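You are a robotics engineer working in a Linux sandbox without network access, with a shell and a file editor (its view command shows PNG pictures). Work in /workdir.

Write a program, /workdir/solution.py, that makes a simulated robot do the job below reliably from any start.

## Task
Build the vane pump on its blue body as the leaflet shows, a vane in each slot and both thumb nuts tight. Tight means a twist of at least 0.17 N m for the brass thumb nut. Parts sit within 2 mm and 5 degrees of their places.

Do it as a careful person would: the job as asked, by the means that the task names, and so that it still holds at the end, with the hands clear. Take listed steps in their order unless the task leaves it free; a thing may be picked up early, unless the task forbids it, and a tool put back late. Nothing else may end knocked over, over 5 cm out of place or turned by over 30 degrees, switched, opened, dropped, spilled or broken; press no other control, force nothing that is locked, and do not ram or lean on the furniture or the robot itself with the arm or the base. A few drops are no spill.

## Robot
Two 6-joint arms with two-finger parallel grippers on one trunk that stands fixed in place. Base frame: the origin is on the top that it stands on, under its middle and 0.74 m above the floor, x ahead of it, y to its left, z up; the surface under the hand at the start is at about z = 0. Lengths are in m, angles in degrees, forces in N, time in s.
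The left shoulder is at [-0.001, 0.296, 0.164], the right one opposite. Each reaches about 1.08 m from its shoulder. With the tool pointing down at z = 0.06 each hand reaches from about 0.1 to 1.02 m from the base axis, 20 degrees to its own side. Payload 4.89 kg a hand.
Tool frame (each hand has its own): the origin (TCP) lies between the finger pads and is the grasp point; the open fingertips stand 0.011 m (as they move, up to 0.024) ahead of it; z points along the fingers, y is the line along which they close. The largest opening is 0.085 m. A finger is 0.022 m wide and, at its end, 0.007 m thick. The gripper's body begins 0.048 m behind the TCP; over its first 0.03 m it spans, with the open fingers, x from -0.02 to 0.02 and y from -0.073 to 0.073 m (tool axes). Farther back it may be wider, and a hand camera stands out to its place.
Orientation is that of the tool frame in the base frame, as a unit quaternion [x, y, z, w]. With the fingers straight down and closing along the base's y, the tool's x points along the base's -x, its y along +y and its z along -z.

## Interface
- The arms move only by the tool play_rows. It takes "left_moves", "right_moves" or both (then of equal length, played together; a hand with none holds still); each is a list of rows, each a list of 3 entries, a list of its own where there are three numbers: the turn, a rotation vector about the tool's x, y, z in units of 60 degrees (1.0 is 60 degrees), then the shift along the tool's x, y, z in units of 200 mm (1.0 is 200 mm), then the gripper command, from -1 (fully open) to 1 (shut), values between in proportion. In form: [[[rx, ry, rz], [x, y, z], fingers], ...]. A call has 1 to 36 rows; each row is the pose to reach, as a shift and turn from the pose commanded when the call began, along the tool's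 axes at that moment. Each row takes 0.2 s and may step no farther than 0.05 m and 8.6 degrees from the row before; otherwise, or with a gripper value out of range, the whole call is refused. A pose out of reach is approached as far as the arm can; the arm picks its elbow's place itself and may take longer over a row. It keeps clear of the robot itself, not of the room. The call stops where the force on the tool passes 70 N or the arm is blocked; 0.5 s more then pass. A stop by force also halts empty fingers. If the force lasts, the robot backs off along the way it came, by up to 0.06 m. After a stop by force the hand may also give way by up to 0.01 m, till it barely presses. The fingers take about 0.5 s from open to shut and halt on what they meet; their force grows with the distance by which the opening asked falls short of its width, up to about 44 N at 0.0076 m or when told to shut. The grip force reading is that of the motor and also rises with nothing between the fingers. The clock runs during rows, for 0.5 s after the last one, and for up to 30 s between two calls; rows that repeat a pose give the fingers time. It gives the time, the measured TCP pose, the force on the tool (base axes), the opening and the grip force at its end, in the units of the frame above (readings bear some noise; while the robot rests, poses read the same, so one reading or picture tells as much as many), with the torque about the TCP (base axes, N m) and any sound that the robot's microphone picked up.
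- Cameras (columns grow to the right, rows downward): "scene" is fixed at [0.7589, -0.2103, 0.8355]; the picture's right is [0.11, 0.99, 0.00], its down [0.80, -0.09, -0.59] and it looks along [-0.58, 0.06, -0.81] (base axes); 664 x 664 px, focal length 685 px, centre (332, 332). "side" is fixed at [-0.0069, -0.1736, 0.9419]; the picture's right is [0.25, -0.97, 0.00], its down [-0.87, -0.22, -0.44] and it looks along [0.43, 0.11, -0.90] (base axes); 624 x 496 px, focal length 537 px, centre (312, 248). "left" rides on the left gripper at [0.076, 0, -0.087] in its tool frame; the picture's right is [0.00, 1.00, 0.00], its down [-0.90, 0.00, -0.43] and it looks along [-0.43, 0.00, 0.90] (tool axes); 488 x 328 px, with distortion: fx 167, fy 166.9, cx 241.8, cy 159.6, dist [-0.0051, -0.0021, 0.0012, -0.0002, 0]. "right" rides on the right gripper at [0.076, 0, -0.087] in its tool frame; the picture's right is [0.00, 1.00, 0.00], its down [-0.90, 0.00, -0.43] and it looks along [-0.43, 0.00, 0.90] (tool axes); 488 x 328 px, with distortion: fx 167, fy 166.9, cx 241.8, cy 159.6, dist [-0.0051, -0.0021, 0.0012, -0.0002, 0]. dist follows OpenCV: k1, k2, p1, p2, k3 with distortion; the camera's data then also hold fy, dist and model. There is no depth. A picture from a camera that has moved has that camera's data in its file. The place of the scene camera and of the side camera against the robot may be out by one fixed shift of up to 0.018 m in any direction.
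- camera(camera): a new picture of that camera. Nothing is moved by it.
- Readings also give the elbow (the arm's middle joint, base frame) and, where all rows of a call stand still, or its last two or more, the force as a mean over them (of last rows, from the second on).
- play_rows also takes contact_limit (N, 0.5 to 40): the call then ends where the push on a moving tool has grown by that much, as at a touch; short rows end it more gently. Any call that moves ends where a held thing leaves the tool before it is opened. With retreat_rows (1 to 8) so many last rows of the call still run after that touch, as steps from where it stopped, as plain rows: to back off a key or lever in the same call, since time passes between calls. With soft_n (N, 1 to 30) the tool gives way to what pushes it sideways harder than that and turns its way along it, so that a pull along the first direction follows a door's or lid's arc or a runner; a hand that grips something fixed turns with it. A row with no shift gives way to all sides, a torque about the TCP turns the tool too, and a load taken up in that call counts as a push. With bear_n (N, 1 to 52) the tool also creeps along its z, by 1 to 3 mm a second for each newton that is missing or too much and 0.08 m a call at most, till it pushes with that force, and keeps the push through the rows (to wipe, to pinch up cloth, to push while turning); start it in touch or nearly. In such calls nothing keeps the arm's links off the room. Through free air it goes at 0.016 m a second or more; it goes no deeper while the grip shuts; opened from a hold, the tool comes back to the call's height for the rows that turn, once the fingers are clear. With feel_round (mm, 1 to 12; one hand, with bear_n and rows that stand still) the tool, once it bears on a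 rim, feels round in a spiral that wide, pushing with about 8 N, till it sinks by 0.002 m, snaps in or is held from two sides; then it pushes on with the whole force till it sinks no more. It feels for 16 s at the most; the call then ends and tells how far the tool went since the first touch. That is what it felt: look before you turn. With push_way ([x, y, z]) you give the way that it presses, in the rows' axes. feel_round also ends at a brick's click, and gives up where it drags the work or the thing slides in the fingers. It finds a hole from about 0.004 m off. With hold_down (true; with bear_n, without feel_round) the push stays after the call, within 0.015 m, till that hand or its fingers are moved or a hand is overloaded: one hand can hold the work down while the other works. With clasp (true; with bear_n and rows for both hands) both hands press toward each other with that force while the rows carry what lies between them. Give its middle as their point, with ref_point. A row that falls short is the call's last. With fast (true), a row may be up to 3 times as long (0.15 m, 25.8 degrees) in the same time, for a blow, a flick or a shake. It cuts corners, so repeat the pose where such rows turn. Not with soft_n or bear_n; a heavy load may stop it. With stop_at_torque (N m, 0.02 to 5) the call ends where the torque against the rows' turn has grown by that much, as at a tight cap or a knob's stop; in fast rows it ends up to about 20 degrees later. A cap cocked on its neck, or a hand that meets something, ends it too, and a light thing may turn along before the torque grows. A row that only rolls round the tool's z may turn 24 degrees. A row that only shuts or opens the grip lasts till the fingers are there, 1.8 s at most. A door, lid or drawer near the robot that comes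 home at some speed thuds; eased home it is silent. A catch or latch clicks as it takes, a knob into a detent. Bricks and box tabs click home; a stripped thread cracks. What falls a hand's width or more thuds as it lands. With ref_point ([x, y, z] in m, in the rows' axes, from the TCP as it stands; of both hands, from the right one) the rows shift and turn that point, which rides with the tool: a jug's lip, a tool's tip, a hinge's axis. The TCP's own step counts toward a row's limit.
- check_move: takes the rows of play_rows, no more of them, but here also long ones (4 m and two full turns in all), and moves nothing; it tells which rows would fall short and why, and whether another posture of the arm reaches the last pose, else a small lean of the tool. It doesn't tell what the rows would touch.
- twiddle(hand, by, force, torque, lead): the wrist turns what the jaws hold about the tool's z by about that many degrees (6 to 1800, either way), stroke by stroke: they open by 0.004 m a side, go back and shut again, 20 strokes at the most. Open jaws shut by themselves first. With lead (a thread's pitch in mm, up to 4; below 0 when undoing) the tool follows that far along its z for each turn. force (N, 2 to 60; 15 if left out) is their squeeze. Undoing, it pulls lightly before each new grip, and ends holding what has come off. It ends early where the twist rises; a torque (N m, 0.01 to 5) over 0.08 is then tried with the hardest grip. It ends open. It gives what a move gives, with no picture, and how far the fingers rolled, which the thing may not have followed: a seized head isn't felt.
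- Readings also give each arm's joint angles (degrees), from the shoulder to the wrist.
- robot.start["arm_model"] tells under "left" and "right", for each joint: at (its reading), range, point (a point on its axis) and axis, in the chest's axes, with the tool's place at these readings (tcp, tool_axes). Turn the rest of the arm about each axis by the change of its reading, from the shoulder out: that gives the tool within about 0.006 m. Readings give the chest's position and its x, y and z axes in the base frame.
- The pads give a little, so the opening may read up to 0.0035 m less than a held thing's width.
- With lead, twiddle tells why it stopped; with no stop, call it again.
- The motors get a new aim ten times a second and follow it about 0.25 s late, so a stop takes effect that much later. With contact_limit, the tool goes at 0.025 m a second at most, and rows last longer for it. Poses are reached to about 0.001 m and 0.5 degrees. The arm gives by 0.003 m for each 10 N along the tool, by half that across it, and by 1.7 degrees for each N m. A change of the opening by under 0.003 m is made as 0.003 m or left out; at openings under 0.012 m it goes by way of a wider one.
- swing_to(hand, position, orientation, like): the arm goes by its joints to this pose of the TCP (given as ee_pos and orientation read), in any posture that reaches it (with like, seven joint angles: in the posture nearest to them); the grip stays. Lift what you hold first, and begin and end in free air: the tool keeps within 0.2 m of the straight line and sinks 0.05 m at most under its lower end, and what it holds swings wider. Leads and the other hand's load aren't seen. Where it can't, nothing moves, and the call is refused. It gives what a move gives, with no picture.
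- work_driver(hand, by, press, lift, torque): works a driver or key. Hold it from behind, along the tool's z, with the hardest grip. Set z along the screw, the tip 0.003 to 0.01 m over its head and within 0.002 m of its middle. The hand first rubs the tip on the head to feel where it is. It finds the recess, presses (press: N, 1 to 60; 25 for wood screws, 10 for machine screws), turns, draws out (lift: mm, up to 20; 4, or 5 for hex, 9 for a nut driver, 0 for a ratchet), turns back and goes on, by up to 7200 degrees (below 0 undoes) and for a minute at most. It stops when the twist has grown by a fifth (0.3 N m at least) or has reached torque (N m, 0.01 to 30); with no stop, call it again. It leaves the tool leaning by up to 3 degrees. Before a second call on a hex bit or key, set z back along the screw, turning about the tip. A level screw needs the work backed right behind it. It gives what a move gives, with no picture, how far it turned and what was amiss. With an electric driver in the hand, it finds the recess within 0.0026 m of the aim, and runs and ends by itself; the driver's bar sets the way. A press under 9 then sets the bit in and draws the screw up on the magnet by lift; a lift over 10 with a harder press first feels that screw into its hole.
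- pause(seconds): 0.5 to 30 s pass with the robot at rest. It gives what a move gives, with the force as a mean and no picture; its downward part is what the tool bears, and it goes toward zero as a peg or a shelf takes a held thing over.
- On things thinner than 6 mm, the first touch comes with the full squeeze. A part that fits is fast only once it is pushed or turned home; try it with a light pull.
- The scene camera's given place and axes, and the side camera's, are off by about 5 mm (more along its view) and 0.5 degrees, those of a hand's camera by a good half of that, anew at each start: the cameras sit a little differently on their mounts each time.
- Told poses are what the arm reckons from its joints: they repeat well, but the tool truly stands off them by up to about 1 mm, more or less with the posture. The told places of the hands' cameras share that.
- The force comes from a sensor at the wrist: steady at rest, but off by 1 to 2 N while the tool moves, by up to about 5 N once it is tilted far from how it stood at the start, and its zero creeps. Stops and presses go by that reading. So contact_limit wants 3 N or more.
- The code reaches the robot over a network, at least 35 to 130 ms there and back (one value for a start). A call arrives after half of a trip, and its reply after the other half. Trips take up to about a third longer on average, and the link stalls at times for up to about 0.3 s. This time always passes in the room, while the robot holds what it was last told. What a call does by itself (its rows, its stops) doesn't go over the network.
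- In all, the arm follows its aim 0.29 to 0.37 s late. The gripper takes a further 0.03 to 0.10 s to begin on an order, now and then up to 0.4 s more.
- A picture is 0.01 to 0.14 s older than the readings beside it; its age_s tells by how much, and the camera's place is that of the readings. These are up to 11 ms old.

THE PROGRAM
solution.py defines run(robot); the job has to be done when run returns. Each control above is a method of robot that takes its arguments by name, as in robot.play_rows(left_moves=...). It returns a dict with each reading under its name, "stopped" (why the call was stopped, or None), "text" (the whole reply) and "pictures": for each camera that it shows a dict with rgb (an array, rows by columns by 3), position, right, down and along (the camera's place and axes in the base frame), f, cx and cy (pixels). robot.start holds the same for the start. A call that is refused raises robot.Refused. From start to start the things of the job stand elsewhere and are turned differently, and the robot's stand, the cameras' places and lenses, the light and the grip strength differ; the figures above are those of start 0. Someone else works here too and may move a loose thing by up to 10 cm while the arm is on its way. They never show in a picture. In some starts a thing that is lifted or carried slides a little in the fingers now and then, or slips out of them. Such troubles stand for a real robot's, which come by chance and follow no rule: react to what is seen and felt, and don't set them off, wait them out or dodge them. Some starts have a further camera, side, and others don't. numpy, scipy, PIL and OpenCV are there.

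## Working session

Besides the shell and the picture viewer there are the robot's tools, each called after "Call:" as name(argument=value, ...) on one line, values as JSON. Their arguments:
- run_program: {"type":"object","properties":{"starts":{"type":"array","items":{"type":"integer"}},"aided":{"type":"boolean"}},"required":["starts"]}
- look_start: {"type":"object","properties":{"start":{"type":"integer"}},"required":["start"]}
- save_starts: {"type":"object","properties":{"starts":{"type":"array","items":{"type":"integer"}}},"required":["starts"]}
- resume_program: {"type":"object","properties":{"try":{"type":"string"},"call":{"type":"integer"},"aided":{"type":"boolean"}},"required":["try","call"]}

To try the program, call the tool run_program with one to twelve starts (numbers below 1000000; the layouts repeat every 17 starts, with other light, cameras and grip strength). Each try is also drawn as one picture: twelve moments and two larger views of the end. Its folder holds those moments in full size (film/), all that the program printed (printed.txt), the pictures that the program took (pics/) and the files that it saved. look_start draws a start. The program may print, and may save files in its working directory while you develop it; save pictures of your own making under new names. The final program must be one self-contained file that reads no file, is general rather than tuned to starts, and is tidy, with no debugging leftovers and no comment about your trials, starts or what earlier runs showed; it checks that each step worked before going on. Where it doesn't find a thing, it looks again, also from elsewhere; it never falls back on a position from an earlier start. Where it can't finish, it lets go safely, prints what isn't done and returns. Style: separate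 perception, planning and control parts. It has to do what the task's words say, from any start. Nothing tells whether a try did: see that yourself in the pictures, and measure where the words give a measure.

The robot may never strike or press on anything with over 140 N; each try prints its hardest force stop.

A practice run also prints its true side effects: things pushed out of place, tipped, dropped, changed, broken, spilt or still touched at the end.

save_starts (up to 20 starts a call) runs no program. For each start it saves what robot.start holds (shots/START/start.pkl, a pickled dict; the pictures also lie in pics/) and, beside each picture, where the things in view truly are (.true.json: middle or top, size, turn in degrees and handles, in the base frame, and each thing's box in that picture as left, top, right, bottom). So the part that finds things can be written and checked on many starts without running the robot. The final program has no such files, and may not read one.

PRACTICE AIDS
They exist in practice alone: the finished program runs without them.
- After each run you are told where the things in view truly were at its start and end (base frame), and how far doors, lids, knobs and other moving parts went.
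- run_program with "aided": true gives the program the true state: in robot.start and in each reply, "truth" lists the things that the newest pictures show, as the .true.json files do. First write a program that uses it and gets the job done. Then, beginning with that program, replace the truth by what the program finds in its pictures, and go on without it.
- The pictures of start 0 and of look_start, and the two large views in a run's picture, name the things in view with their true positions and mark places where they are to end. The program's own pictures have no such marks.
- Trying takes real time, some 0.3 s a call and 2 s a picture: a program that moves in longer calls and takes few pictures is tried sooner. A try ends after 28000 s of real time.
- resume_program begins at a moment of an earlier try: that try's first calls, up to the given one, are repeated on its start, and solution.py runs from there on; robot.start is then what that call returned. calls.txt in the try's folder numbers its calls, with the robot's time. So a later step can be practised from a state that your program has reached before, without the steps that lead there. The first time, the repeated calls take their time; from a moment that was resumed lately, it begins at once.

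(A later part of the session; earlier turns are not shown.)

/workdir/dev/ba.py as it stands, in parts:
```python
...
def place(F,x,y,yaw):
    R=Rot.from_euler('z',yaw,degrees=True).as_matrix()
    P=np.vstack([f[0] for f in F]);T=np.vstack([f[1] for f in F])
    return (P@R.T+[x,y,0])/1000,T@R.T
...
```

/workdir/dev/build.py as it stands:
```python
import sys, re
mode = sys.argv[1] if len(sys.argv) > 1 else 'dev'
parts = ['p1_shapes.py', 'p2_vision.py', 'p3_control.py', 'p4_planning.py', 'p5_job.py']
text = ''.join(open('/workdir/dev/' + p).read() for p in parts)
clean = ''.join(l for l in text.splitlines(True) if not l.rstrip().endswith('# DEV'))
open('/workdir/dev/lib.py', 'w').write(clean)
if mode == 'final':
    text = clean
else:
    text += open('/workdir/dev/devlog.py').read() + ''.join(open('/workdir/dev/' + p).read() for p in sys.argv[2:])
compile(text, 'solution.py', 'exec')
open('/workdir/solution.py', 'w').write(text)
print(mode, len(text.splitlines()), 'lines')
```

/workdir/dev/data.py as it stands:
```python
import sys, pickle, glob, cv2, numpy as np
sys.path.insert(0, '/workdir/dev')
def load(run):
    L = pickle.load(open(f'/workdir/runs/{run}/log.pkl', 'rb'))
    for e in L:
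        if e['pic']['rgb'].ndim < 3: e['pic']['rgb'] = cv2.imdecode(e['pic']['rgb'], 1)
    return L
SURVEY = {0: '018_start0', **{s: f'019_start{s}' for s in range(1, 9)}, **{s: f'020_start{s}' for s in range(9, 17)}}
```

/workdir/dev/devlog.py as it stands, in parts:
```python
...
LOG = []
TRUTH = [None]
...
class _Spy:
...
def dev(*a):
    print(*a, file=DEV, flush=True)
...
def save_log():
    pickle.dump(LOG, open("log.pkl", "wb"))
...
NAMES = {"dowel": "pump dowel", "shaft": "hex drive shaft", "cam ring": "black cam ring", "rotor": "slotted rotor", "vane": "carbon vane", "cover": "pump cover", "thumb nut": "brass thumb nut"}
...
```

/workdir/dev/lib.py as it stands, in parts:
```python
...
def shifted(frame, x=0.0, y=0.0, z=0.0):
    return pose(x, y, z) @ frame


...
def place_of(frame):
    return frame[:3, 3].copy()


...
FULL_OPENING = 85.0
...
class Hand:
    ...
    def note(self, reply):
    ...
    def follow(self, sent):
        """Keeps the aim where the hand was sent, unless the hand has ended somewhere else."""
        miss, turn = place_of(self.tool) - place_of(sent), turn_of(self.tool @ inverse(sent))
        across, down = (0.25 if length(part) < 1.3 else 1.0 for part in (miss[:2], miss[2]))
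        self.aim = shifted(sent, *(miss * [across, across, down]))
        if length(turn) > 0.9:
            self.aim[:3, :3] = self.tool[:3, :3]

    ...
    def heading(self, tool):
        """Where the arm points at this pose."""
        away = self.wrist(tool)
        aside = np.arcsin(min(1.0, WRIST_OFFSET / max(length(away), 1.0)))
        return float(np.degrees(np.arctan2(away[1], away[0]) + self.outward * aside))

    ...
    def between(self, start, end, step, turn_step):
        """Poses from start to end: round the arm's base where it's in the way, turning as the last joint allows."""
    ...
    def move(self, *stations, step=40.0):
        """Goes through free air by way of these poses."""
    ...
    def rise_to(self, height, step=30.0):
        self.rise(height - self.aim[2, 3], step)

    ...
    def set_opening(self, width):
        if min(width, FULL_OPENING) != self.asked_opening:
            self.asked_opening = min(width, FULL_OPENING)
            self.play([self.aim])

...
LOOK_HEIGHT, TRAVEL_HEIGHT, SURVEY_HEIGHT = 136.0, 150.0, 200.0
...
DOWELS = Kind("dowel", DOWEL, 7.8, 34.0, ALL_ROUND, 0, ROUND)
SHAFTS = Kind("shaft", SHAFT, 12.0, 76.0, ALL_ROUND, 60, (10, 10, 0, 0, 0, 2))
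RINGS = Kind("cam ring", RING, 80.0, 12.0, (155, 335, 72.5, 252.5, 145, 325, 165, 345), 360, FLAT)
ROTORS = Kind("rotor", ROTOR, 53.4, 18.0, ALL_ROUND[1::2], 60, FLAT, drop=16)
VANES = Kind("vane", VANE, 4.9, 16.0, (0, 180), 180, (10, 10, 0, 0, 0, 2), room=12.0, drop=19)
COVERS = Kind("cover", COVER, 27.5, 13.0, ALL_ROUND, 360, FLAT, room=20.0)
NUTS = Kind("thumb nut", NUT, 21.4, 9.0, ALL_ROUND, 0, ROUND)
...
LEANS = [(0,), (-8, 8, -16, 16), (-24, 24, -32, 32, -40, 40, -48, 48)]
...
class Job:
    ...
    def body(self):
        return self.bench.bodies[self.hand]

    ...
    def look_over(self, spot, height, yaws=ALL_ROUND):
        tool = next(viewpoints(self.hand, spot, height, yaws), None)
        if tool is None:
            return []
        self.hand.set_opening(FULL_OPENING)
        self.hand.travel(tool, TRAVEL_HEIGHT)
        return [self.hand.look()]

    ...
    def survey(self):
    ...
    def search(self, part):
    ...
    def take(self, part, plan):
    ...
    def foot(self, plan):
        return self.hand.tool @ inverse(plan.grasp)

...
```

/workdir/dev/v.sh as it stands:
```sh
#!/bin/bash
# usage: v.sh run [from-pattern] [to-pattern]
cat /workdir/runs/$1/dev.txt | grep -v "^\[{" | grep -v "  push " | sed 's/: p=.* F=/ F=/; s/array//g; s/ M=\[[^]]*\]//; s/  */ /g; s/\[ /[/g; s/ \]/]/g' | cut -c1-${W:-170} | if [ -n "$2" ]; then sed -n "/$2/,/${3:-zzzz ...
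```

Call:
run_program(starts=[3,4,5,6,7,8,9,10], aided=true)

```text
start 3: the program ran to its end; ended at 351 s after 247 calls; force stops 0; side effects: none; picture: runs/028_start3/film.png
truly, at the start (base frame, m): pump dowel middle [0.288, 0.358, 0.029], turned 157.0 degrees; pump dowel middle [0.251, 0.269, 0.029], turned 157.0 degrees; hex drive shaft middle [0.269, 0.314, 0.053], turned -113.0 degrees; slotted rotor middle [0.167, 0.891, 0.013], turned 115.0 degrees; carbon vane middle [0.209, 0.391, 0.018], turned -113.0 degrees; carbon vane middle [0.19, 0.347, 0.018], turned -113.0 degrees; carbon vane middle [0.172, 0.303, 0.018], turned -113.0 degrees; carbon vane middle [0.244, 0.377, 0.018], turned -113.0 degrees; carbon vane middle [0.225, 0.332, 0.018], turned -113.0 degrees; carbon vane middle [0.206, 0.288, 0.018], turned -113.0 degrees; black cam ring middle [0.05, 0.663, 0.013], turned 64.0 degrees; pump cover middle [0.376, 0.775, 0.013], turned -67.0 degrees; brass thumb nut middle [0.224, 0.653, 0.011], turned -42.0 degrees; brass thumb nut middle [0.374, 0.554, 0.011], turned -36.0 degrees; change gear leaflet middle [0.589, -0.085, 0.133], turned -90.0 degrees; brown fiber gear middle [0.35, 0.07, 0.006], turned -88.0 degrees
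truly, at the end (base frame, m): pump dowel middle [0.333, 0.57, 0.05], turned 180.0 degrees; pump dowel middle [0.253, 0.529, 0.05], turned -180.0 degrees; hex drive shaft middle [0.29, 0.555, 0.056], turned -30.0 degrees; slotted rotor middle [0.167, 0.891, 0.013], turned 115.0 degrees; carbon vane middle [0.209, 0.391, 0.018], turned -113.0 degrees; carbon vane middle [0.19, 0.347, 0.018], turned -113.0 degrees; carbon vane middle [0.172, 0.303, 0.018], turned -113.0 degrees; carbon vane middle [0.244, 0.377, 0.018], turned -113.0 degrees; carbon vane middle [0.225, 0.332, 0.018], turned -113.0 degrees; carbon vane middle [0.206, 0.288, 0.018], turned -113.0 degrees; black cam ring middle [0.045, 0.67, 0.013], turned 59.0 degrees; pump cover middle [0.376, 0.775, 0.013], turned -67.0 degrees; brass thumb nut middle [0.224, 0.653, 0.011], turned -42.0 degrees; brass thumb nut middle [0.374, 0.554, 0.011], turned -36.0 degrees
Stopped: the left arm was stopped in row 5 (left hand): the held thing left the tool; the commanded pose is now the measured one. Not done: cam ring, rotor, vane 1, vane 2, vane 3, vane 4, vane 5, vane 6, cover, thumb nut 1, thumb nut 2.

start 4: the program ran to its end; ended at 1217 s after 627 calls; force stops 0; side effects: none; picture: runs/028_start4/film.png
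truly, at the start (base frame, m): pump dowel middle [0.373, -0.087, 0.029], turned -174.0 degrees; pump dowel middle [0.383, -0.182, 0.029], turned -174.0 degrees; hex drive shaft middle [0.378, -0.134, 0.053], turned -84.0 degrees; slotted rotor middle [0.182, 0.321, 0.013], turned 159.0 degrees; carbon vane middle [0.288, -0.096, 0.018], turned -84.0 degrees; carbon vane middle [0.293, -0.144, 0.018], turned -84.0 degrees; carbon vane middle [0.298, -0.191, 0.018], turned -84.0 degrees; carbon vane middle [0.325, -0.092, 0.018], turned -84.0 degrees; carbon vane middle [0.331, -0.14, 0.018], turned -84.0 degrees; carbon vane middle [0.336, -0.187, 0.018], turned -84.0 degrees; black cam ring middle [0.126, 0.113, 0.013], turned -77.0 degrees; pump cover middle [0.352, 0.152, 0.013], turned -124.0 degrees; brass thumb nut middle [0.231, -0.175, 0.011], turned 26.0 degrees; brass thumb nut middle [0.447, -0.227, 0.011], turned 127.0 degrees; vane pump leaflet middle [0.579, 0.035, 0.133], turned -91.0 degrees; change gear leaflet middle [0.539, -0.635, 0.133], turned -90.0 degrees
truly, at the end (base frame, m): pump dowel middle [0.283, 0.021, 0.05], turned -180.0 degrees; pump dowel middle [0.203, -0.021, 0.05], turned 180.0 degrees; hex drive shaft middle [0.24, 0.005, 0.056], turned -30.0 degrees; slotted rotor middle [0.24, 0.005, 0.053], turned 90.0 degrees; carbon vane middle [0.24, 0.025, 0.053], turned -91.0 degrees; carbon vane middle [0.223, 0.015, 0.053], turned 152.0 degrees; carbon vane middle [0.223, -0.005, 0.053], turned -151.0 degrees; carbon vane middle [0.24, -0.015, 0.053], turned -90.0 degrees; carbon vane middle [0.257, -0.005, 0.053], turned 149.0 degrees; carbon vane middle [0.257, 0.015, 0.053], turned -150.0 degrees; black cam ring middle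 [0.243, 0.005, 0.053], turned -90.0 degrees; pump cover middle [0.243, 0.005, 0.079], turned -90.0 degrees; brass thumb nut middle [0.224, 0.048, 0.086], turned 46.0 degrees; brass thumb nut middle [0.256, -0.038, 0.086], turned 172.0 degrees; vane holder middle [0.338, -0.139, 0.007], turned -84.0 degrees; vane pump leaflet middle [0.579, 0.035, 0.133], turned -91.0 degrees

start 5: the program ran to its end; ended at 1196 s after 619 calls; force stops 0; side effects: none; picture: runs/028_start5/film.png
truly, at the start (base frame, m): pump dowel middle [0.287, -0.086, 0.029], turned -172.0 degrees; pump dowel middle [0.3, -0.181, 0.029], turned -172.0 degrees; hex drive shaft middle [0.294, -0.134, 0.053], turned -82.0 degrees; slotted rotor middle [0.182, 0.287, 0.013], turned -169.0 degrees; carbon vane middle [0.202, -0.098, 0.018], turned -82.0 degrees; carbon vane middle [0.209, -0.146, 0.018], turned -82.0 degrees; carbon vane middle [0.215, -0.193, 0.018], turned -82.0 degrees; carbon vane middle [0.239, -0.093, 0.018], turned -82.0 degrees; carbon vane middle [0.246, -0.14, 0.018], turned -82.0 degrees; carbon vane middle [0.253, -0.188, 0.018], turned -82.0 degrees; black cam ring middle [0.153, 0.033, 0.013], turned -119.0 degrees; pump cover middle [0.34, 0.249, 0.013], turned 109.0 degrees; brass thumb nut middle [0.384, 0.019, 0.011], turned -103.0 degrees; brass thumb nut middle [0.311, -0.268, 0.011], turned -124.0 degrees; vane pump leaflet middle [0.596, 0.079, 0.133], turned -92.0 degrees; bright steel gear middle [0.35, -0.34, 0.006], turned -91.0 degrees
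truly, at the end (base frame, m): pump dowel middle [0.333, 0.07, 0.05], turned -180.0 degrees; pump dowel middle [0.253, 0.029, 0.05], turned -180.0 degrees; hex drive shaft middle [0.29, 0.055, 0.056], turned -90.0 degrees; slotted rotor middle [0.29, 0.055, 0.053], turned -150.0 degrees; carbon vane middle [0.29, 0.076, 0.053], turned -90.0 degrees; carbon vane middle [0.273, 0.065, 0.053], turned 152.0 degrees; carbon vane middle [0.273, 0.045, 0.053], turned -150.0 degrees; carbon vane middle [0.29, 0.035, 0.053], turned -91.0 degrees; carbon vane middle [0.308, 0.045, 0.053], turned 150.0 degrees; carbon vane middle [0.307, 0.065, 0.053], turned -150.0 degrees; black cam ring middle [0.293, 0.055, 0.053], turned -90.0 degrees; pump cover middle [0.293, 0.055, 0.079], turned -90.0 degrees; brass thumb nut middle [0.306, 0.012, 0.086], turned -87.0 degrees; brass thumb nut middle [0.274, 0.098, 0.086], turned -75.0 degrees; vane holder middle [0.254, -0.139, 0.007], turned -82.0 degrees; vane pump leaflet middle [0.596, 0.079, 0.133], turned -92.0 degrees

start 6: the program ran to its end; ended at 434 s after 295 calls; force stops 0; side effects: none; picture: runs/028_start6/film.png
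truly, at the start (base frame, m): pump dowel middle [0.371, -0.113, 0.029], turned -148.0 degrees; pump dowel middle [0.421, -0.194, 0.029], turned -148.0 degrees; hex drive shaft middle [0.396, -0.154, 0.053], turned -58.0 degrees; slotted rotor middle [0.201, -0.026, 0.013], turned 66.0 degrees; carbon vane middle [0.298, -0.158, 0.018], turned -58.0 degrees; carbon vane middle [0.323, -0.199, 0.018], turned -58.0 degrees; carbon vane middle [0.348, -0.24, 0.018], turned -58.0 degrees; carbon vane middle [0.33, -0.138, 0.018], turned -58.0 degrees; carbon vane middle [0.355, -0.179, 0.018], turned -58.0 degrees; carbon vane middle [0.381, -0.22, 0.018], turned -58.0 degrees; black cam ring middle [0.284, 0.167, 0.013], turned -21.0 degrees; pump cover middle [0.267, 0.341, 0.013], turned 76.0 degrees; brass thumb nut middle [0.224, -0.197, 0.011], turned 51.0 degrees; brass thumb nut middle [0.069, -0.099, 0.011], turned 85.0 degrees; vane pump leaflet middle [0.588, 0.031, 0.133], turned -89.0 degrees; change gear leaflet middle [0.589, -0.635, 0.133], turned -90.0 degrees
truly, at the end (base frame, m): pump dowel middle [0.333, 0.021, 0.05], turned -90.0 degrees; pump dowel middle [0.253, -0.021, 0.05], turned -60.0 degrees; hex drive shaft middle [0.29, 0.005, 0.056], turned -30.0 degrees; slotted rotor middle [0.199, -0.025, 0.013], turned 66.0 degrees; carbon vane middle [0.298, -0.158, 0.018], turned -58.0 degrees; carbon vane middle [0.323, -0.199, 0.018], turned -58.0 degrees; carbon vane middle [0.348, -0.24, 0.018], turned -58.0 degrees; carbon vane middle [0.33, -0.138, 0.018], turned -58.0 degrees; carbon vane middle [0.355, -0.179, 0.018], turned -58.0 degrees; carbon vane middle [0.381, -0.22, 0.018], turned -58.0 degrees; black cam ring middle [0.293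, 0.005, 0.053], turned -90.0 degrees; pump cover middle [0.267, 0.341, 0.013], turned 76.0 degrees; brass thumb nut middle [0.224, -0.197, 0.011], turned 51.0 degrees; brass thumb nut middle [0.069, -0.099, 0.011], turned 85.0 degrees; vane holder middle [0.362, -0.175, 0.007], turned -58.0 degrees; vane pump leaflet middle [0.588, 0.031, 0.133], turned -89.0 degrees
Stopped: the right arm was stopped in row 4 (right hand): the held thing left the tool; the commanded pose is now the measured one. Not done: rotor, vane 1, vane 2, vane 3, vane 4, vane 5, vane 6, cover, thumb nut 1, thumb nut 2.

start 7: the program ran to its end; ended at 455 s after 300 calls; force stops 0; side effects: none; picture: runs/028_start7/film.png
truly, at the start (base frame, m): pump dowel middle [0.353, -0.096, 0.029], turned 159.0 degrees; pump dowel middle [0.318, -0.185, 0.029], turned 159.0 degrees; hex drive shaft middle [0.335, -0.141, 0.053], turned -111.0 degrees; slotted rotor middle [0.187, 0.261, 0.013], turned -30.0 degrees; carbon vane middle [0.273, -0.064, 0.018], turned -111.0 degrees; carbon vane middle [0.255, -0.109, 0.018], turned -111.0 degrees; carbon vane middle [0.238, -0.154, 0.018], turned -111.0 degrees; carbon vane middle [0.308, -0.078, 0.018], turned -111.0 degrees; carbon vane middle [0.291, -0.123, 0.018], turned -111.0 degrees; carbon vane middle [0.273, -0.168, 0.018], turned -111.0 degrees; black cam ring middle [0.148, 0.051, 0.013], turned -179.0 degrees; pump cover middle [0.355, 0.273, 0.013], turned -94.0 degrees; brass thumb nut middle [0.382, 0.126, 0.011], turned -14.0 degrees; brass thumb nut middle [0.465, -0.028, 0.011], turned -91.0 degrees; vane pump leaflet middle [0.609, 0.064, 0.133], turned -89.0 degrees; bright steel gear middle [0.35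, -0.34, 0.006], turned -91.0 degrees
truly, at the end (base frame, m): pump dowel middle [0.333, 0.07, 0.05], turned -180.0 degrees; pump dowel middle [0.253, 0.029, 0.05], turned 180.0 degrees; hex drive shaft middle [0.29, 0.055, 0.056], turned -90.0 degrees; slotted rotor middle [0.187, 0.262, 0.013], turned -30.0 degrees; carbon vane middle [0.273, -0.064, 0.018], turned -111.0 degrees; carbon vane middle [0.255, -0.109, 0.018], turned -111.0 degrees; carbon vane middle [0.238, -0.154, 0.018], turned -111.0 degrees; carbon vane middle [0.308, -0.078, 0.018], turned -111.0 degrees; carbon vane middle [0.291, -0.123, 0.018], turned -111.0 degrees; carbon vane middle [0.273, -0.168, 0.018], turned -111.0 degrees; black cam ring middle [0.293, 0.055, 0.053], turned -90.0 degrees; pump cover middle [0.355, 0.273, 0.013], turned -94.0 degrees; brass thumb nut middle [0.382, 0.126, 0.011], turned -14.0 degrees; brass thumb nut middle [0.465, -0.028, 0.011], turned -91.0 degrees
Stopped: the right arm was stopped in row 4 (right hand): the held thing left the tool; the commanded pose is now the measured one. Not done: rotor, vane 1, vane 2, vane 3, vane 4, vane 5, vane 6, cover, thumb nut 1, thumb nut 2.

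start 8: the program ran to its end; ended at 1223 s after 620 calls; force stops 0; side effects: none; picture: runs/028_start8/film.png
truly, at the start (base frame, m): pump dowel middle [0.379, -0.021, 0.029], turned 162.0 degrees; pump dowel middle [0.349, -0.112, 0.029], turned 162.0 degrees; hex drive shaft middle [0.364, -0.066, 0.053], turned -108.0 degrees; slotted rotor middle [0.268, 0.287, 0.013], turned 17.0 degrees; carbon vane middle [0.297, 0.006, 0.018], turned -108.0 degrees; carbon vane middle [0.282, -0.039, 0.018], turned -108.0 degrees; carbon vane middle [0.267, -0.085, 0.018], turned -108.0 degrees; carbon vane middle [0.333, -0.006, 0.018], turned -108.0 degrees; carbon vane middle [0.318, -0.051, 0.018], turned -108.0 degrees; carbon vane middle [0.303, -0.097, 0.018], turned -108.0 degrees; black cam ring middle [0.119, 0.087, 0.013], turned 105.0 degrees; pump cover middle [0.425, 0.199, 0.013], turned 35.0 degrees; brass thumb nut middle [0.246, -0.185, 0.011], turned -27.0 degrees; brass thumb nut middle [0.207, -0.082, 0.011], turned -86.0 degrees; vane pump leaflet middle [0.622, 0.26, 0.133], turned -88.0 degrees; change gear leaflet middle [0.589, -0.485, 0.133], turned -90.0 degrees
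truly, at the end (base frame, m): pump dowel middle [0.333, 0.17, 0.05], turned 180.0 degrees; pump dowel middle [0.253, 0.129, 0.05], turned -180.0 degrees; hex drive shaft middle [0.29, 0.155, 0.056], turned -90.0 degrees; slotted rotor middle [0.29, 0.155, 0.053], turned 30.0 degrees; carbon vane middle [0.29, 0.175, 0.053], turned -90.0 degrees; carbon vane middle [0.272, 0.165, 0.053], turned 150.0 degrees; carbon vane middle [0.272, 0.145, 0.053], turned -150.0 degrees; carbon vane middle [0.29, 0.135, 0.053], turned -92.0 degrees; carbon vane middle [0.307, 0.146, 0.053], turned 149.0 degrees; carbon vane middle [0.308, 0.165, 0.053], turned -151.0 degrees; black cam ring middle [0.293, 0.155, 0.053], turned -90.0 degrees; pump cover middle [0.293, 0.155, 0.079], turned -90.0 degrees; brass thumb nut middle [0.306, 0.112, 0.086], turned -14.0 degrees; brass thumb nut middle [0.275, 0.198, 0.086], turned -99.0 degrees; vane holder middle [0.326, -0.054, 0.007], turned -108.0 degrees; vane pump leaflet middle [0.622, 0.26, 0.133], turned -88.0 degrees

start 9: the program ran to its end; ended at 1177 s after 619 calls; force stops 0; side effects: none; picture: runs/028_start9/film.png
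truly, at the start (base frame, m): pump dowel middle [0.266, -0.173, 0.029], turned 179.0 degrees; pump dowel middle [0.265, -0.269, 0.029], turned 179.0 degrees; hex drive shaft middle [0.266, -0.221, 0.053], turned -91.0 degrees; slotted rotor middle [0.226, 0.138, 0.013], turned -118.0 degrees; carbon vane middle [0.18, -0.172, 0.018], turned -91.0 degrees; carbon vane middle [0.18, -0.22, 0.018], turned -91.0 degrees; carbon vane middle [0.179, -0.268, 0.018], turned -91.0 degrees; carbon vane middle [0.218, -0.173, 0.018], turned -91.0 degrees; carbon vane middle [0.218, -0.221, 0.018], turned -91.0 degrees; carbon vane middle [0.217, -0.269, 0.018], turned -91.0 degrees; black cam ring middle [0.1, 0.117, 0.013], turned -12.0 degrees; pump cover middle [0.111, 0.285, 0.013], turned -63.0 degrees; brass thumb nut middle [0.346, -0.047, 0.011], turned 158.0 degrees; brass thumb nut middle [0.16, -0.008, 0.011], turned -107.0 degrees; vane pump leaflet middle [0.551, -0.046, 0.133], turned -98.0 degrees; change gear leaflet middle [0.539, -0.635, 0.133], turned -90.0 degrees
truly, at the end (base frame, m): pump dowel middle [0.283, 0.02, 0.05], turned 180.0 degrees; pump dowel middle [0.203, -0.021, 0.05], turned 180.0 degrees; hex drive shaft middle [0.24, 0.005, 0.056], turned -90.0 degrees; slotted rotor middle [0.24, 0.005, 0.053], turned -90.0 degrees; carbon vane middle [0.241, 0.025, 0.053], turned -91.0 degrees; carbon vane middle [0.222, 0.015, 0.053], turned -30.0 degrees; carbon vane middle [0.222, -0.006, 0.053], turned 29.0 degrees; carbon vane middle [0.241, -0.015, 0.053], turned -90.0 degrees; carbon vane middle [0.258, -0.005, 0.053], turned 150.0 degrees; carbon vane middle [0.258, 0.016, 0.053], turned 30.0 degrees; black cam ring middle [0.243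, 0.005, 0.053], turned -90.0 degrees; pump cover middle [0.243, 0.005, 0.079], turned -90.0 degrees; brass thumb nut middle [0.256, -0.038, 0.086], turned 151.0 degrees; brass thumb nut middle [0.224, 0.048, 0.086], turned -55.0 degrees; vane holder middle [0.225, -0.221, 0.007], turned -91.0 degrees; vane pump leaflet middle [0.551, -0.046, 0.133], turned -98.0 degrees

start 10: the program ran to its end; ended at 174 s after 104 calls; force stops 0; side effects: none; picture: runs/028_start10/film.png
truly, at the start (base frame, m): pump dowel middle [0.214, -0.191, 0.029], turned -154.0 degrees; pump dowel middle [0.256, -0.278, 0.029], turned -154.0 degrees; hex drive shaft middle [0.235, -0.234, 0.053], turned -64.0 degrees; slotted rotor middle [0.377, -0.002, 0.013], turned -155.0 degrees; carbon vane middle [0.137, -0.228, 0.018], turned -64.0 degrees; carbon vane middle [0.158, -0.272, 0.018], turned -64.0 degrees; carbon vane middle [0.178, -0.315, 0.018], turned -64.0 degrees; carbon vane middle [0.171, -0.212, 0.018], turned -64.0 degrees; carbon vane middle [0.192, -0.255, 0.018], turned -64.0 degrees; carbon vane middle [0.213, -0.298, 0.018], turned -64.0 degrees; black cam ring middle [0.18, 0.117, 0.013], turned 64.0 degrees; pump cover middle [0.355, 0.245, 0.013], turned 94.0 degrees; brass thumb nut middle [0.388, -0.151, 0.011], turned -51.0 degrees; brass thumb nut middle [0.329, -0.116, 0.011], turned 126.0 degrees; red spacing collar middle [0.255, -0.845, 0.006], turned -50.0 degrees; change gear leaflet middle [0.539, -0.685, 0.133], turned -90.0 degrees
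truly, at the end (base frame, m): pump dowel middle [0.185, -0.185, 0.018], turned 143.0 degrees; pump dowel middle [0.256, -0.278, 0.029], turned -154.0 degrees; hex drive shaft middle [0.235, -0.234, 0.053], turned -64.0 degrees; slotted rotor middle [0.377, -0.002, 0.013], turned -155.0 degrees; carbon vane middle [0.137, -0.228, 0.018], turned -64.0 degrees; carbon vane middle [0.158, -0.272, 0.018], turned -64.0 degrees; carbon vane middle [0.178, -0.315, 0.018], turned -64.0 degrees; carbon vane middle [0.172, -0.215, 0.02], turned -50.0 degrees; carbon vane middle [0.192, -0.255, 0.018], turned -64.0 degrees; carbon vane middle [0.213, -0.298, 0.018], turned -64.0 degrees; black cam ring middle [0.18, 0.117, 0.013], turned 64.0 degrees; pump cover middle [0.355, 0.245, 0.013], turned 94.0 degrees; brass thumb nut middle [0.388, -0.151, 0.011], turned -51.0 degrees; brass thumb nut middle [0.329, -0.116, 0.011], turned 126.0 degrees; vane pump leaflet middle [0.563, 0.074, 0.133], turned -88.0 degrees; vane holder middle [0.199, -0.252, 0.007], turned -64.0 degrees
Stopped: the right arm was stopped in row 8 (right hand): the held thing left the tool; the commanded pose is now the measured one. Not done: dowel 1, dowel 2, shaft, cam ring, rotor, vane 1, vane 2, vane 3, vane 4, vane 5, vane 6, cover, thumb nut 1, thumb nut 2.
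```

```bash
cd /workdir/runs; for s in 3 6 7 10; do echo "--- $s"; grep -v "^\[{" 028_start$s/dev.txt | grep -v "  push " | tail -5 | sed 's/  */ /g' | cut -c1-330; tail -8 028_start$s/calls.txt | tr '\n' ';'; echo; done; for s in 4 5 8 9; do echo "--- $s"; W=150 ../dev/v.sh 028_start$s | grep -E "TROUBLE|borne|felt|tried|restand|screwed" ; done
```

```text
--- 3
 located 33 [ 52.62 662.15 0. ] [63.56 0. 0. ] 0.78 448 T d=[-0.2 -0.4 0. ] yaw=0 tilt=0
 located 34 [ 52.45 662.38 0. ] [63.46 0. 0. ] 0.79 432 T d=[ 0. -0.6 0. ] yaw=1 tilt=0
 343.1 l shut: p=[ 51.11 663.45 25.4 ] yaw=136.45 F=[0.3 0.1 0.5] M=[-0.1 0.1 0.03] w=80.0 g=36.0 
 in hand 35 [-0.09 0.02 0. ] [-0. 0. -0.] 0.78 381 T d=[ 0.1 -0.8 -0.1] yaw=1 tilt=0
 346.5 l TROUBLE the left arm was stopped in row 5 (left hand): the held thing left the tool; the commanded pose is now the measured one: p=[ 51.22 663.49 149.73] yaw=136.45 F=[ 0.2 -0.2 -0.4] M=[ 0.04 0.01 -0.01] w=0.0 g=25.9 ['stopped in row 5 (left hand): the held thing left the tool; the commanded pose is now the measured on
240 343.3 s camera;241 344.9 s play_rows;242 346.5 s play_rows;243 346.6 s camera;244 346.7 s check_move;245 348.2 s play_rows;246 350.5 s play_rows;247 350.6 s camera;
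--- 6
 located 44 [201.12 -25.52 0. ] [5.94 0. 0. ] 0.88 233 T d=[-0.1 -0.5 0. ] yaw=0 tilt=0
 located 45 [200.89 -25.48 0. ] [6.03 0. 0. ] 0.8 221 T d=[ 0.1 -0.5 0. ] yaw=-0 tilt=0
 427.7 r shut: p=[200.48 -24.78 38.39] yaw=36.00 F=[-0.9 -0.8 0.8] M=[ 0.08 -0.06 0.04] w=53.6 g=33.8 
 in hand 46 [ 0.24 -0.01 -0. ] [-0.19 0. 0. ] 0.75 190 T d=[-0.5 0.2 -0.1] yaw=-0 tilt=0
 429.3 r TROUBLE the right arm was stopped in row 4 (right hand): the held thing left the tool; the commanded pose is now the measured one: p=[200.39 -24.81 54.7 ] yaw=36.00 F=[-0.2 -0.9 -0.7] M=[ 0.09 -0.05 0.02] w=19.6 g=4.1 ['stopped in row 4 (right hand): the held thing left the tool; the commanded pose is now the measured o
288 427.7 s play_rows;289 427.8 s camera;290 429.3 s play_rows;291 429.4 s camera;292 429.4 s check_move;293 431.0 s play_rows;294 433.6 s play_rows;295 433.6 s camera;
--- 7
 located 46 [187.23 261.04 0. ] [29.97 0. 0. ] 0.85 233 T d=[-0.2 -0. 0. ] yaw=0 tilt=0
 located 47 [187.51 261.68 0. ] [29.69 0. 0. ] 0.81 220 T d=[-0.5 -0.7 0. ] yaw=0 tilt=0
 448.7 r shut: p=[186.84 261.08 38.99] yaw=60.41 F=[ 0.5 0.5 -0.9] M=[-0.05 0.01 0.02] w=53.6 g=33.5 
 in hand 48 [-0.21 0.12 0. ] [0.2 0. 0. ] 0.79 190 T d=[-1.4 -0.7 0.1] yaw=0 tilt=0
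 450.5 r TROUBLE the right arm was stopped in row 4 (right hand): the held thing left the tool; the commanded pose is now the measured one: p=[187.07 261.85 54.59] yaw=60.41 F=[-0.1 -0.3 -1. ] M=[ 0.05 -0.01 0. ] w=0.0 g=18.7 ['stopped in row 4 (right hand): the held thing left the tool; the commanded pose is now the measured on
293 448.7 s play_rows;294 448.8 s camera;295 450.5 s play_rows;296 450.6 s camera;297 450.7 s check_move;298 452.2 s play_rows;299 454.4 s play_rows;300 454.5 s camera;
--- 10
 located 25 [ 215.38 -191.09 5. ] [-64.31 0. 0. ] 0.65 460 T d=[-1.4 0.1 0. ] yaw=0 tilt=0
 located 26 [ 215.64 -190.99 5. ] [-64.28 0. 0. ] 0.62 446 T d=[-1.6 -0. 0. ] yaw=0 tilt=0
 164.5 r shut: p=[ 215.82 -191.08 63.73] yaw=85.70 F=[-0.3 0.5 -0.3] M=[-0.07 -0.02 0.01] w=8.0 g=44.4 
 in hand 27 [-0.03 0.01 0. ] [ 0. 0. -0.] 0.42 6 T d=[-1.5 0.2 -0.1] yaw=0 tilt=0
 170.1 r TROUBLE the right arm was stopped in row 8 (right hand): the held thing left the tool; the commanded pose is now the measured one: p=[276.87 -43.69 175.13] yaw=35.28 F=[-0.5 0.5 0. ] M=[-0.07 -0.09 -0.02] w=0.0 g=35.6 ['stopped in row 8 (right hand): the held thing left the tool; the commanded pose is now the measured o
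97 166.2 s play_rows;98 167.9 s play_rows;99 170.1 s play_rows;100 170.2 s camera;101 170.4 s check_move;102 171.9 s play_rows;103 173.6 s play_rows;104 173.7 s camera;
--- 4
 747.8 r TROUBLE the cover isn't at its place F=[0.5 -0.4 -0.1] w=47.1 g=0.1 
 788.0 r borne foot [0.54 -0.08 0.44] [-0.34 -0.02 0.15] F=[0.4 -0.6 1.] w=28.1 g=34.4 
 896.5 r screwed F=[0.4 -0.6 -0.1] w=32.7 g=0.1 ['fingers rolled: 1070.0', 'strokes: 7']
 957.6 r screwed F=[0.3 0.1 -0.1] w=32.7 g=0.0 ['fingers rolled: 900.0', 'strokes: 6']
 990.6 r screwed F=[0.2 -0.4 -0.5] w=33.1 g=0.1 ['fingers rolled: 200.0', 'strokes: 4', 'stopped: the twist at the wrist rose to the torque asked for'
 995.1 r tried 0.20 F=[0.3 -0.3 0.6] w=21.3 g=35.0 
 996.9 r tried 0.26 F=[0.5 -0.4 0.6] w=21.3 g=34.7 
 1100.3 r screwed F=[0.3 -0.9 0.4] w=31.9 g=0.1 ['fingers rolled: 1060.0', 'strokes: 7']
 1161.7 r screwed F=[0.1 -0.5 0.2] w=31.9 g=0.1 ['fingers rolled: 900.0', 'strokes: 6']
 1194.7 r screwed F=[0.5 0. -0.9] w=31.9 g=0.0 ['fingers rolled: 200.0', 'strokes: 4', 'stopped: the twist at the wrist rose to the torque asked for']
 1199.2 r tried 0.25 F=[0.9 1.5 -0.2] w=21.3 g=35.0 
--- 5
 881.9 r screwed F=[0.9 0.7 -0.1] w=31.8 g=0.0 ['fingers rolled: 1040.0', 'strokes: 7']
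 941.1 r screwed F=[0.3 0.5 -0.6] w=31.8 g=0.1 ['fingers rolled: 900.0', 'strokes: 6']
 974.1 r screwed F=[0.1 0.6 0.] w=31.8 g=0.0 ['fingers rolled: 203.0', 'strokes: 4', 'stopped: the twist at the wrist rose to the torque asked for']
 978.5 r tried 0.22 F=[1.3 1.6 -0.4] w=20.6 g=42.9 
 1081.4 r screwed F=[0.3 0.5 0.1] w=32.9 g=0.1 ['fingers rolled: 1060.0', 'strokes: 7']
 1141.1 r screwed F=[0.2 1.1 0.] w=32.9 g=0.0 ['fingers rolled: 900.0', 'strokes: 6']
 1173.5 r screwed F=[-0.1 1.1 -0.4] w=32.9 g=0.1 ['fingers rolled: 203.0', 'strokes: 4', 'stopped: the twist at the wrist rose to the torque asked for
 1178.0 r tried 0.27 F=[0.2 1.5 -0.2] w=20.6 g=42.6 
--- 8
 900.6 r screwed F=[-1.2 0.2 0.4] w=32.8 g=0.0 ['fingers rolled: 1060.0', 'strokes: 7']
 960.0 r screwed F=[0. 0. 0.8] w=33.3 g=0.1 ['fingers rolled: 900.0', 'strokes: 6']
 992.5 r screwed F=[-0.6 0.3 0.4] w=32.0 g=0.0 ['fingers rolled: 199.0', 'strokes: 4', 'stopped: the twist at the wrist rose to the torque asked for']
 997.0 r tried 0.24 F=[-0.3 0.4 0.5] w=21.1 g=35.5 
 1102.2 r screwed F=[-1. 0.1 0.3] w=32.0 g=0.0 ['fingers rolled: 1050.0', 'strokes: 7']
 1164.6 r screwed F=[-0.2 0.2 -0.2] w=32.0 g=0.0 ['fingers rolled: 900.0', 'strokes: 6']
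 1198.9 r screwed F=[-0.3 0.3 0.3] w=32.0 g=0.1 ['fingers rolled: 199.0', 'strokes: 4', 'stopped: the twist at the wrist rose to the torque asked for'
 1203.5 r tried 0.19 F=[-0.8 0. 1.4] w=21.1 g=35.6 
 1205.2 r tried 0.23 F=[-0.9 -0.8 1.6] w=21.1 g=35.7 
--- 9
 873.5 r screwed F=[0.9 0.5 0.6] w=32.8 g=0.0 ['fingers rolled: 1040.0', 'strokes: 7']
 942.6 r screwed F=[1.4 0.4 0.2] w=33.7 g=0.1 ['fingers rolled: 1080.0', 'strokes: 7']
 965.7 r screwed F=[0.7 0.2 0.2] w=33.2 g=0.0 ['fingers rolled: 66.0', 'strokes: 2', 'stopped: the twist at the wrist rose to the torque asked for']
 969.8 r tried 0.30 F=[1.4 0.4 0.2] w=21.6 g=34.4 
 1068.0 r screwed F=[1. 0.1 0.1] w=32.0 g=0.1 ['fingers rolled: 1060.0', 'strokes: 7']
 1136.5 r screwed F=[1.5 0.3 0.4] w=32.0 g=0.0 ['fingers rolled: 1080.0', 'strokes: 7']
 1156.4 r screwed F=[1.3 0.5 0.3] w=32.0 g=0.0 ['fingers rolled: 19.0', 'strokes: 2', 'stopped: the twist at the wrist rose to the torque asked for']
 1160.5 r tried 0.22 F=[2. 0.3 0.3] w=21.3 g=34.6 
```

```bash
cd /workdir/runs; cat > ../dev/slides.py <<'E'
import sys,re,glob
for d in sorted(glob.glob('/workdir/runs/'+sys.argv[1]+'*')):
    out=[];step=None;first=None
    for l in open(d+'/dev.txt'):
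        if l.startswith('=='): step=l[3:].strip(); first=None
        m=re.search(r'in hand (\d+) \[(.*?)\] \[(.*?)\] (\S+) (\d+) T d=\[(.*?)\] yaw=(\S+) tilt=(\d+)',l)
        if m:
            v=[float(x) for x in m[6].split()]
            if first is None: first=v; continue
            dz=v[2]-first[2]; dxy=((v[0]-first[0])**2+(v[1]-first[1])**2)**.5
            if abs(dz)>1.2 or dxy>2.2 or int(m[8])>2: out.append(f"{step} pic{m[1]} d={[round(a-b,1) for a,b in zip(v,first)]} tilt={m[8]} fit={re.sub(' +',' ',m[2])}|{re.sub(' +',' ',m[3])} {m[4]}")
    print(d[-11:], *out, sep='\n   ')
E
python ../dev/slides.py 028; python ../dev/slides.py 027; ../dev/v.sh 028_start4 "== cover 0" "== thumb nut 1"
```

```text
028_start10
/028_start3
/028_start4
/028_start5
/028_start6
/028_start7
/028_start8
/028_start9
/027_start1
/027_start2
== cover 0
 plan right grasp [0. 0. 36.93] [150. -0. 0.] turn 0 drop 0
 located 79 [350.44 153.74 0.] [-123.83 0. 0.] 0.7 360 T d=[-0.7 -0.2 0.6] yaw=-0 tilt=0
 located 80 [350.44 153.74 0.] [-123.83 0. 0.] 0.09 262 T d=[42.3 45.8 0.6] yaw=1 tilt=0
 747.8 r TROUBLE the cover isn't at its place F=[0.5 -0.4 -0.1] w=47.1 g=0.1 
 747.8 r opened F=[0.5 -0.4 -0.1] w=47.1 g=0.1 
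found cover [(([394., 201.]), 0.75), (([428., 146.]), 0.22), (([461., 150.]), 0.2)]
== cover 1
 plan right grasp [0. 0. 36.93] [120. -0. 0.] turn 0 drop 0
 located 83 [393.12 200.25 0.] [-123.24 0. 0.] 0.72 364 T d=[-0.4 -0.7 0.6] yaw=0 tilt=0
 located 84 [393.72 200.25 0.] [-123.31 0. 0.] 0.65 307 T d=[-1. -0.7 0.6] yaw=0 tilt=0
 771.8 r shut F=[-0.3 0.2 -0.6] w=28.1 g=35.2 
 in hand 85 [0.1 -0.04 0.] [0.09 0. 0.] 0.63 281 T d=[-0.7 -0.6 0.7] yaw=0 tilt=0
 in hand 86 [0.08 -0.07 0.29] [-0.17 -0.2 0.15] 0.66 280 T d=[-0.7 -1.3 0.6] yaw=0 tilt=0
 pump seen [-0.26 -0.08 0.] [0.52 0. 0.] 0.55 230
 before entry False [-0.05 -0.58 40.32] [-0.45 -0.02 0.15]
 783.2 r inserted True foot [-0.35 -0.08 17.82] [-0.34 -0.02 0.15] F=[0.6 -0.1 -1.9] w=28.1 g=35.0 ["stopped in row 11 (right hand): the force on the tool changed by as m
 786.1 r bearing 10 F=[1.4 0.6 8.] w=28.1 g=34.6 
 788.0 r borne foot [0.54 -0.08 0.44] [-0.34 -0.02 0.15] F=[0.4 -0.6 1.] w=28.1 g=34.4 
 789.2 r opened F=[0.3 -0.2 0.] w=47.1 g=0.1 
 803.9 r pressed, proud 1.03 F=[0.6 -0.5 0.4] w=0.0 g=28.7 
 inspected 88 [0.46 -0.04 0.] [0.19 0. 0.] 0.74 283 T d=[-0.5 -1. 0.6] yaw=0 tilt=0
== thumb nut 1 0
```

```bash
cd /workdir/dev; python - <<'E'
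from data import *
L=load('028_start10')
a=L[-1]['pic']['rgb']; print([ (t['name'],t['centre'],t['yaw'],t['tilt']) for t in L[-1]['truth'] if t['name'] in('pump dowel','carbon vane')])
print(L[-1]['truth'][0])
tiles=[]
for s in range(17):
    S=load(SURVEY[s]); tiles.append(cv2.resize(S[7]['pic']['rgb'],(244,164),interpolation=cv2.INTER_AREA))
tiles+= [np.zeros_like(tiles[0])]*3
m=np.vstack([np.hstack(tiles[i*5:i*5+5]) for i in range(4)])
big=cv2.resize(a,(976,656),interpolation=cv2.INTER_CUBIC)
big=np.hstack([big,np.zeros((656,244,3),np.uint8)])
cv2.imwrite('/tmp/a.png',np.vstack([big,m])[...,::-1])
E
```

```text
[('pump dowel', [0.185, -0.185, 0.018], 143.0, 90), ('pump dowel', [0.256, -0.278, 0.029], -154.0, 0), ('carbon vane', [0.137, -0.228, 0.018], -64.0, 0), ('carbon vane', [0.158, -0.272, 0.018], -64.0, 0), ('carbon vane', [0.178, -0.315, 0.018], -64.0, 0), ('carbon vane', [0.172, -0.215, 0.02], -50.0, 64), ('carbon vane', [0.192, -0.255, 0.018], -64.0, 0), ('carbon vane', [0.213, -0.298, 0.018], -64.0, 0)]
{'name': 'pump dowel', 'centre': [0.185, -0.185, 0.018], 'size': [0.008, 0.008, 0.048], 'yaw': 143.0, 'tilt': 90, 'foot_top_z': [0.013, 0.023]}
```

View /tmp/a.png

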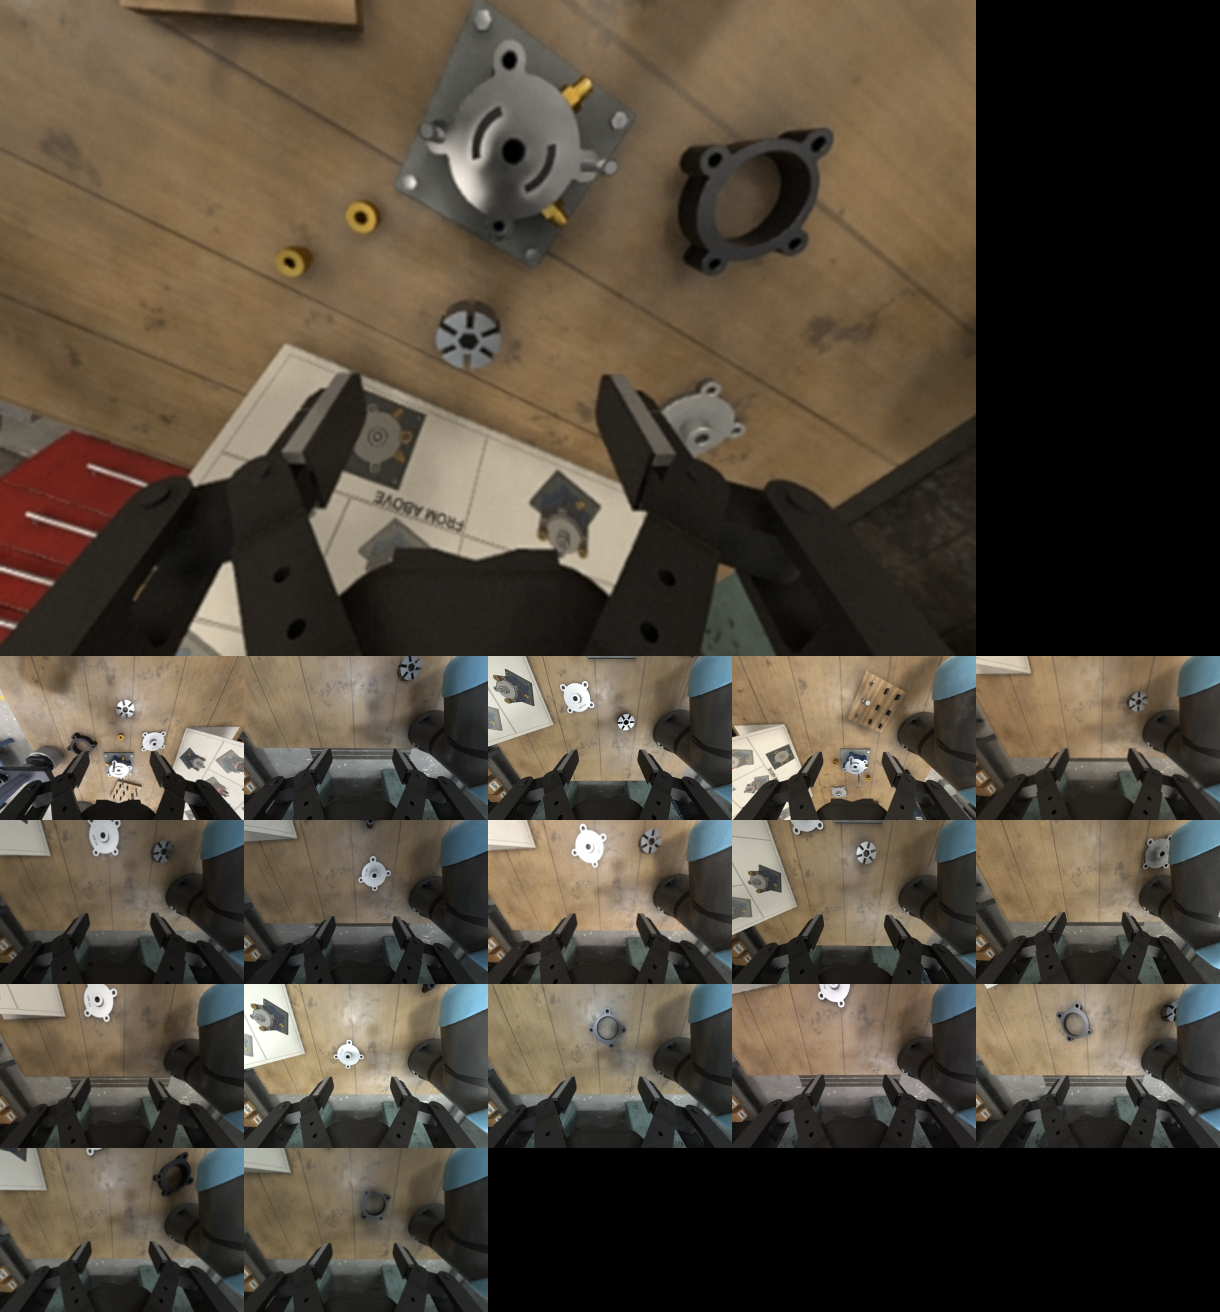

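```bash
cd /workdir/dev; cat > e7.py <<'E'


def run(robot):
    robot = _Spy(robot)
    job = Job(robot)
    try:
        job.survey()
        rng = np.random.default_rng(int(abs(job.body[0, 3] * 1000 + job.bench.holder[1, 3] * 77)))
        by = {s.kind: s for s in job.steps}
        kinds = [NUTS, NUTS, [COVERS, RINGS, ROTORS][rng.integers(3)], VANES, VANES, DOWELS, VANES, SHAFTS, DOWELS]
        for kind in kinds:
            try:
                parts = [p for p in job.bench.parts if p.kind is kind]
                part = parts[rng.integers(len(parts))]
                plan = job.plan(by[kind], part, LEANS[0])
                if not plan: continue
                origin = part.place.copy()
                job.take(part, plan)
                hand = job.hand
                share = rng.choice([0, 0, 0.3, 0.5, 0.95])
                height = rng.choice([38, 38, 116]) if share < 0.4 and not (share and kind.thin) else 116
                goal = place_of(job.body @ by[kind].seat) - place_of(origin)
                hand.move(shifted(hand.aim, z=height - job.foot(plan)[2, 3]))
                if share:
                    poses = hand.between(hand.aim, shifted(hand.aim, goal[0] * share, goal[1] * share), 25, 7)
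                    rows = hand.rows(poses)
                    for row in rows[hand.side + "_moves"][-2:]: row[2] = -0.3 if kind.thin else -1
                    hand.note(robot.play_rows(**rows)); hand.follow(poses[-1])
                    hand.asked_opening = 50
                hand.set_opening(FULL_OPENING)
                spot = place_of(hand.tool)[:2]
                first = len(LOG)
                hand.rise_to(160)
                y0 = hand.heading(hand.tool)
                for yaw in (-120, 0, 120):
                    job.look_over(spot, LOOK_HEIGHT, (y0 + yaw,))
                things = [t for t in TRUTH[0] if t["name"] == NAMES[kind.name] and t["centre"][2] < 0.12]
                dev("DROP", kind.name, share, height, spot.round(), "pics", first, len(LOG), [(np.round(np.array(t["centre"]) * 1000).astype(int).tolist(), t["tilt"]) for t in things if t["tilt"] > 3 or not kind.thin])
                LOG[-1]["notes"].append(("drop", kind.name, first, spot, job.body, job.bench.holder))
            except Trouble as trouble:
                dev("TROUBLE", trouble)
                job.hand.asked_opening = 0
                job.hand.set_opening(kind.opening)
                job.hand.rise_to(160)
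    except Exception:
        print(traceback.format_exc())
    save_log()
E
python build.py dev e7.py
```

```text
dev 1445 lines
```

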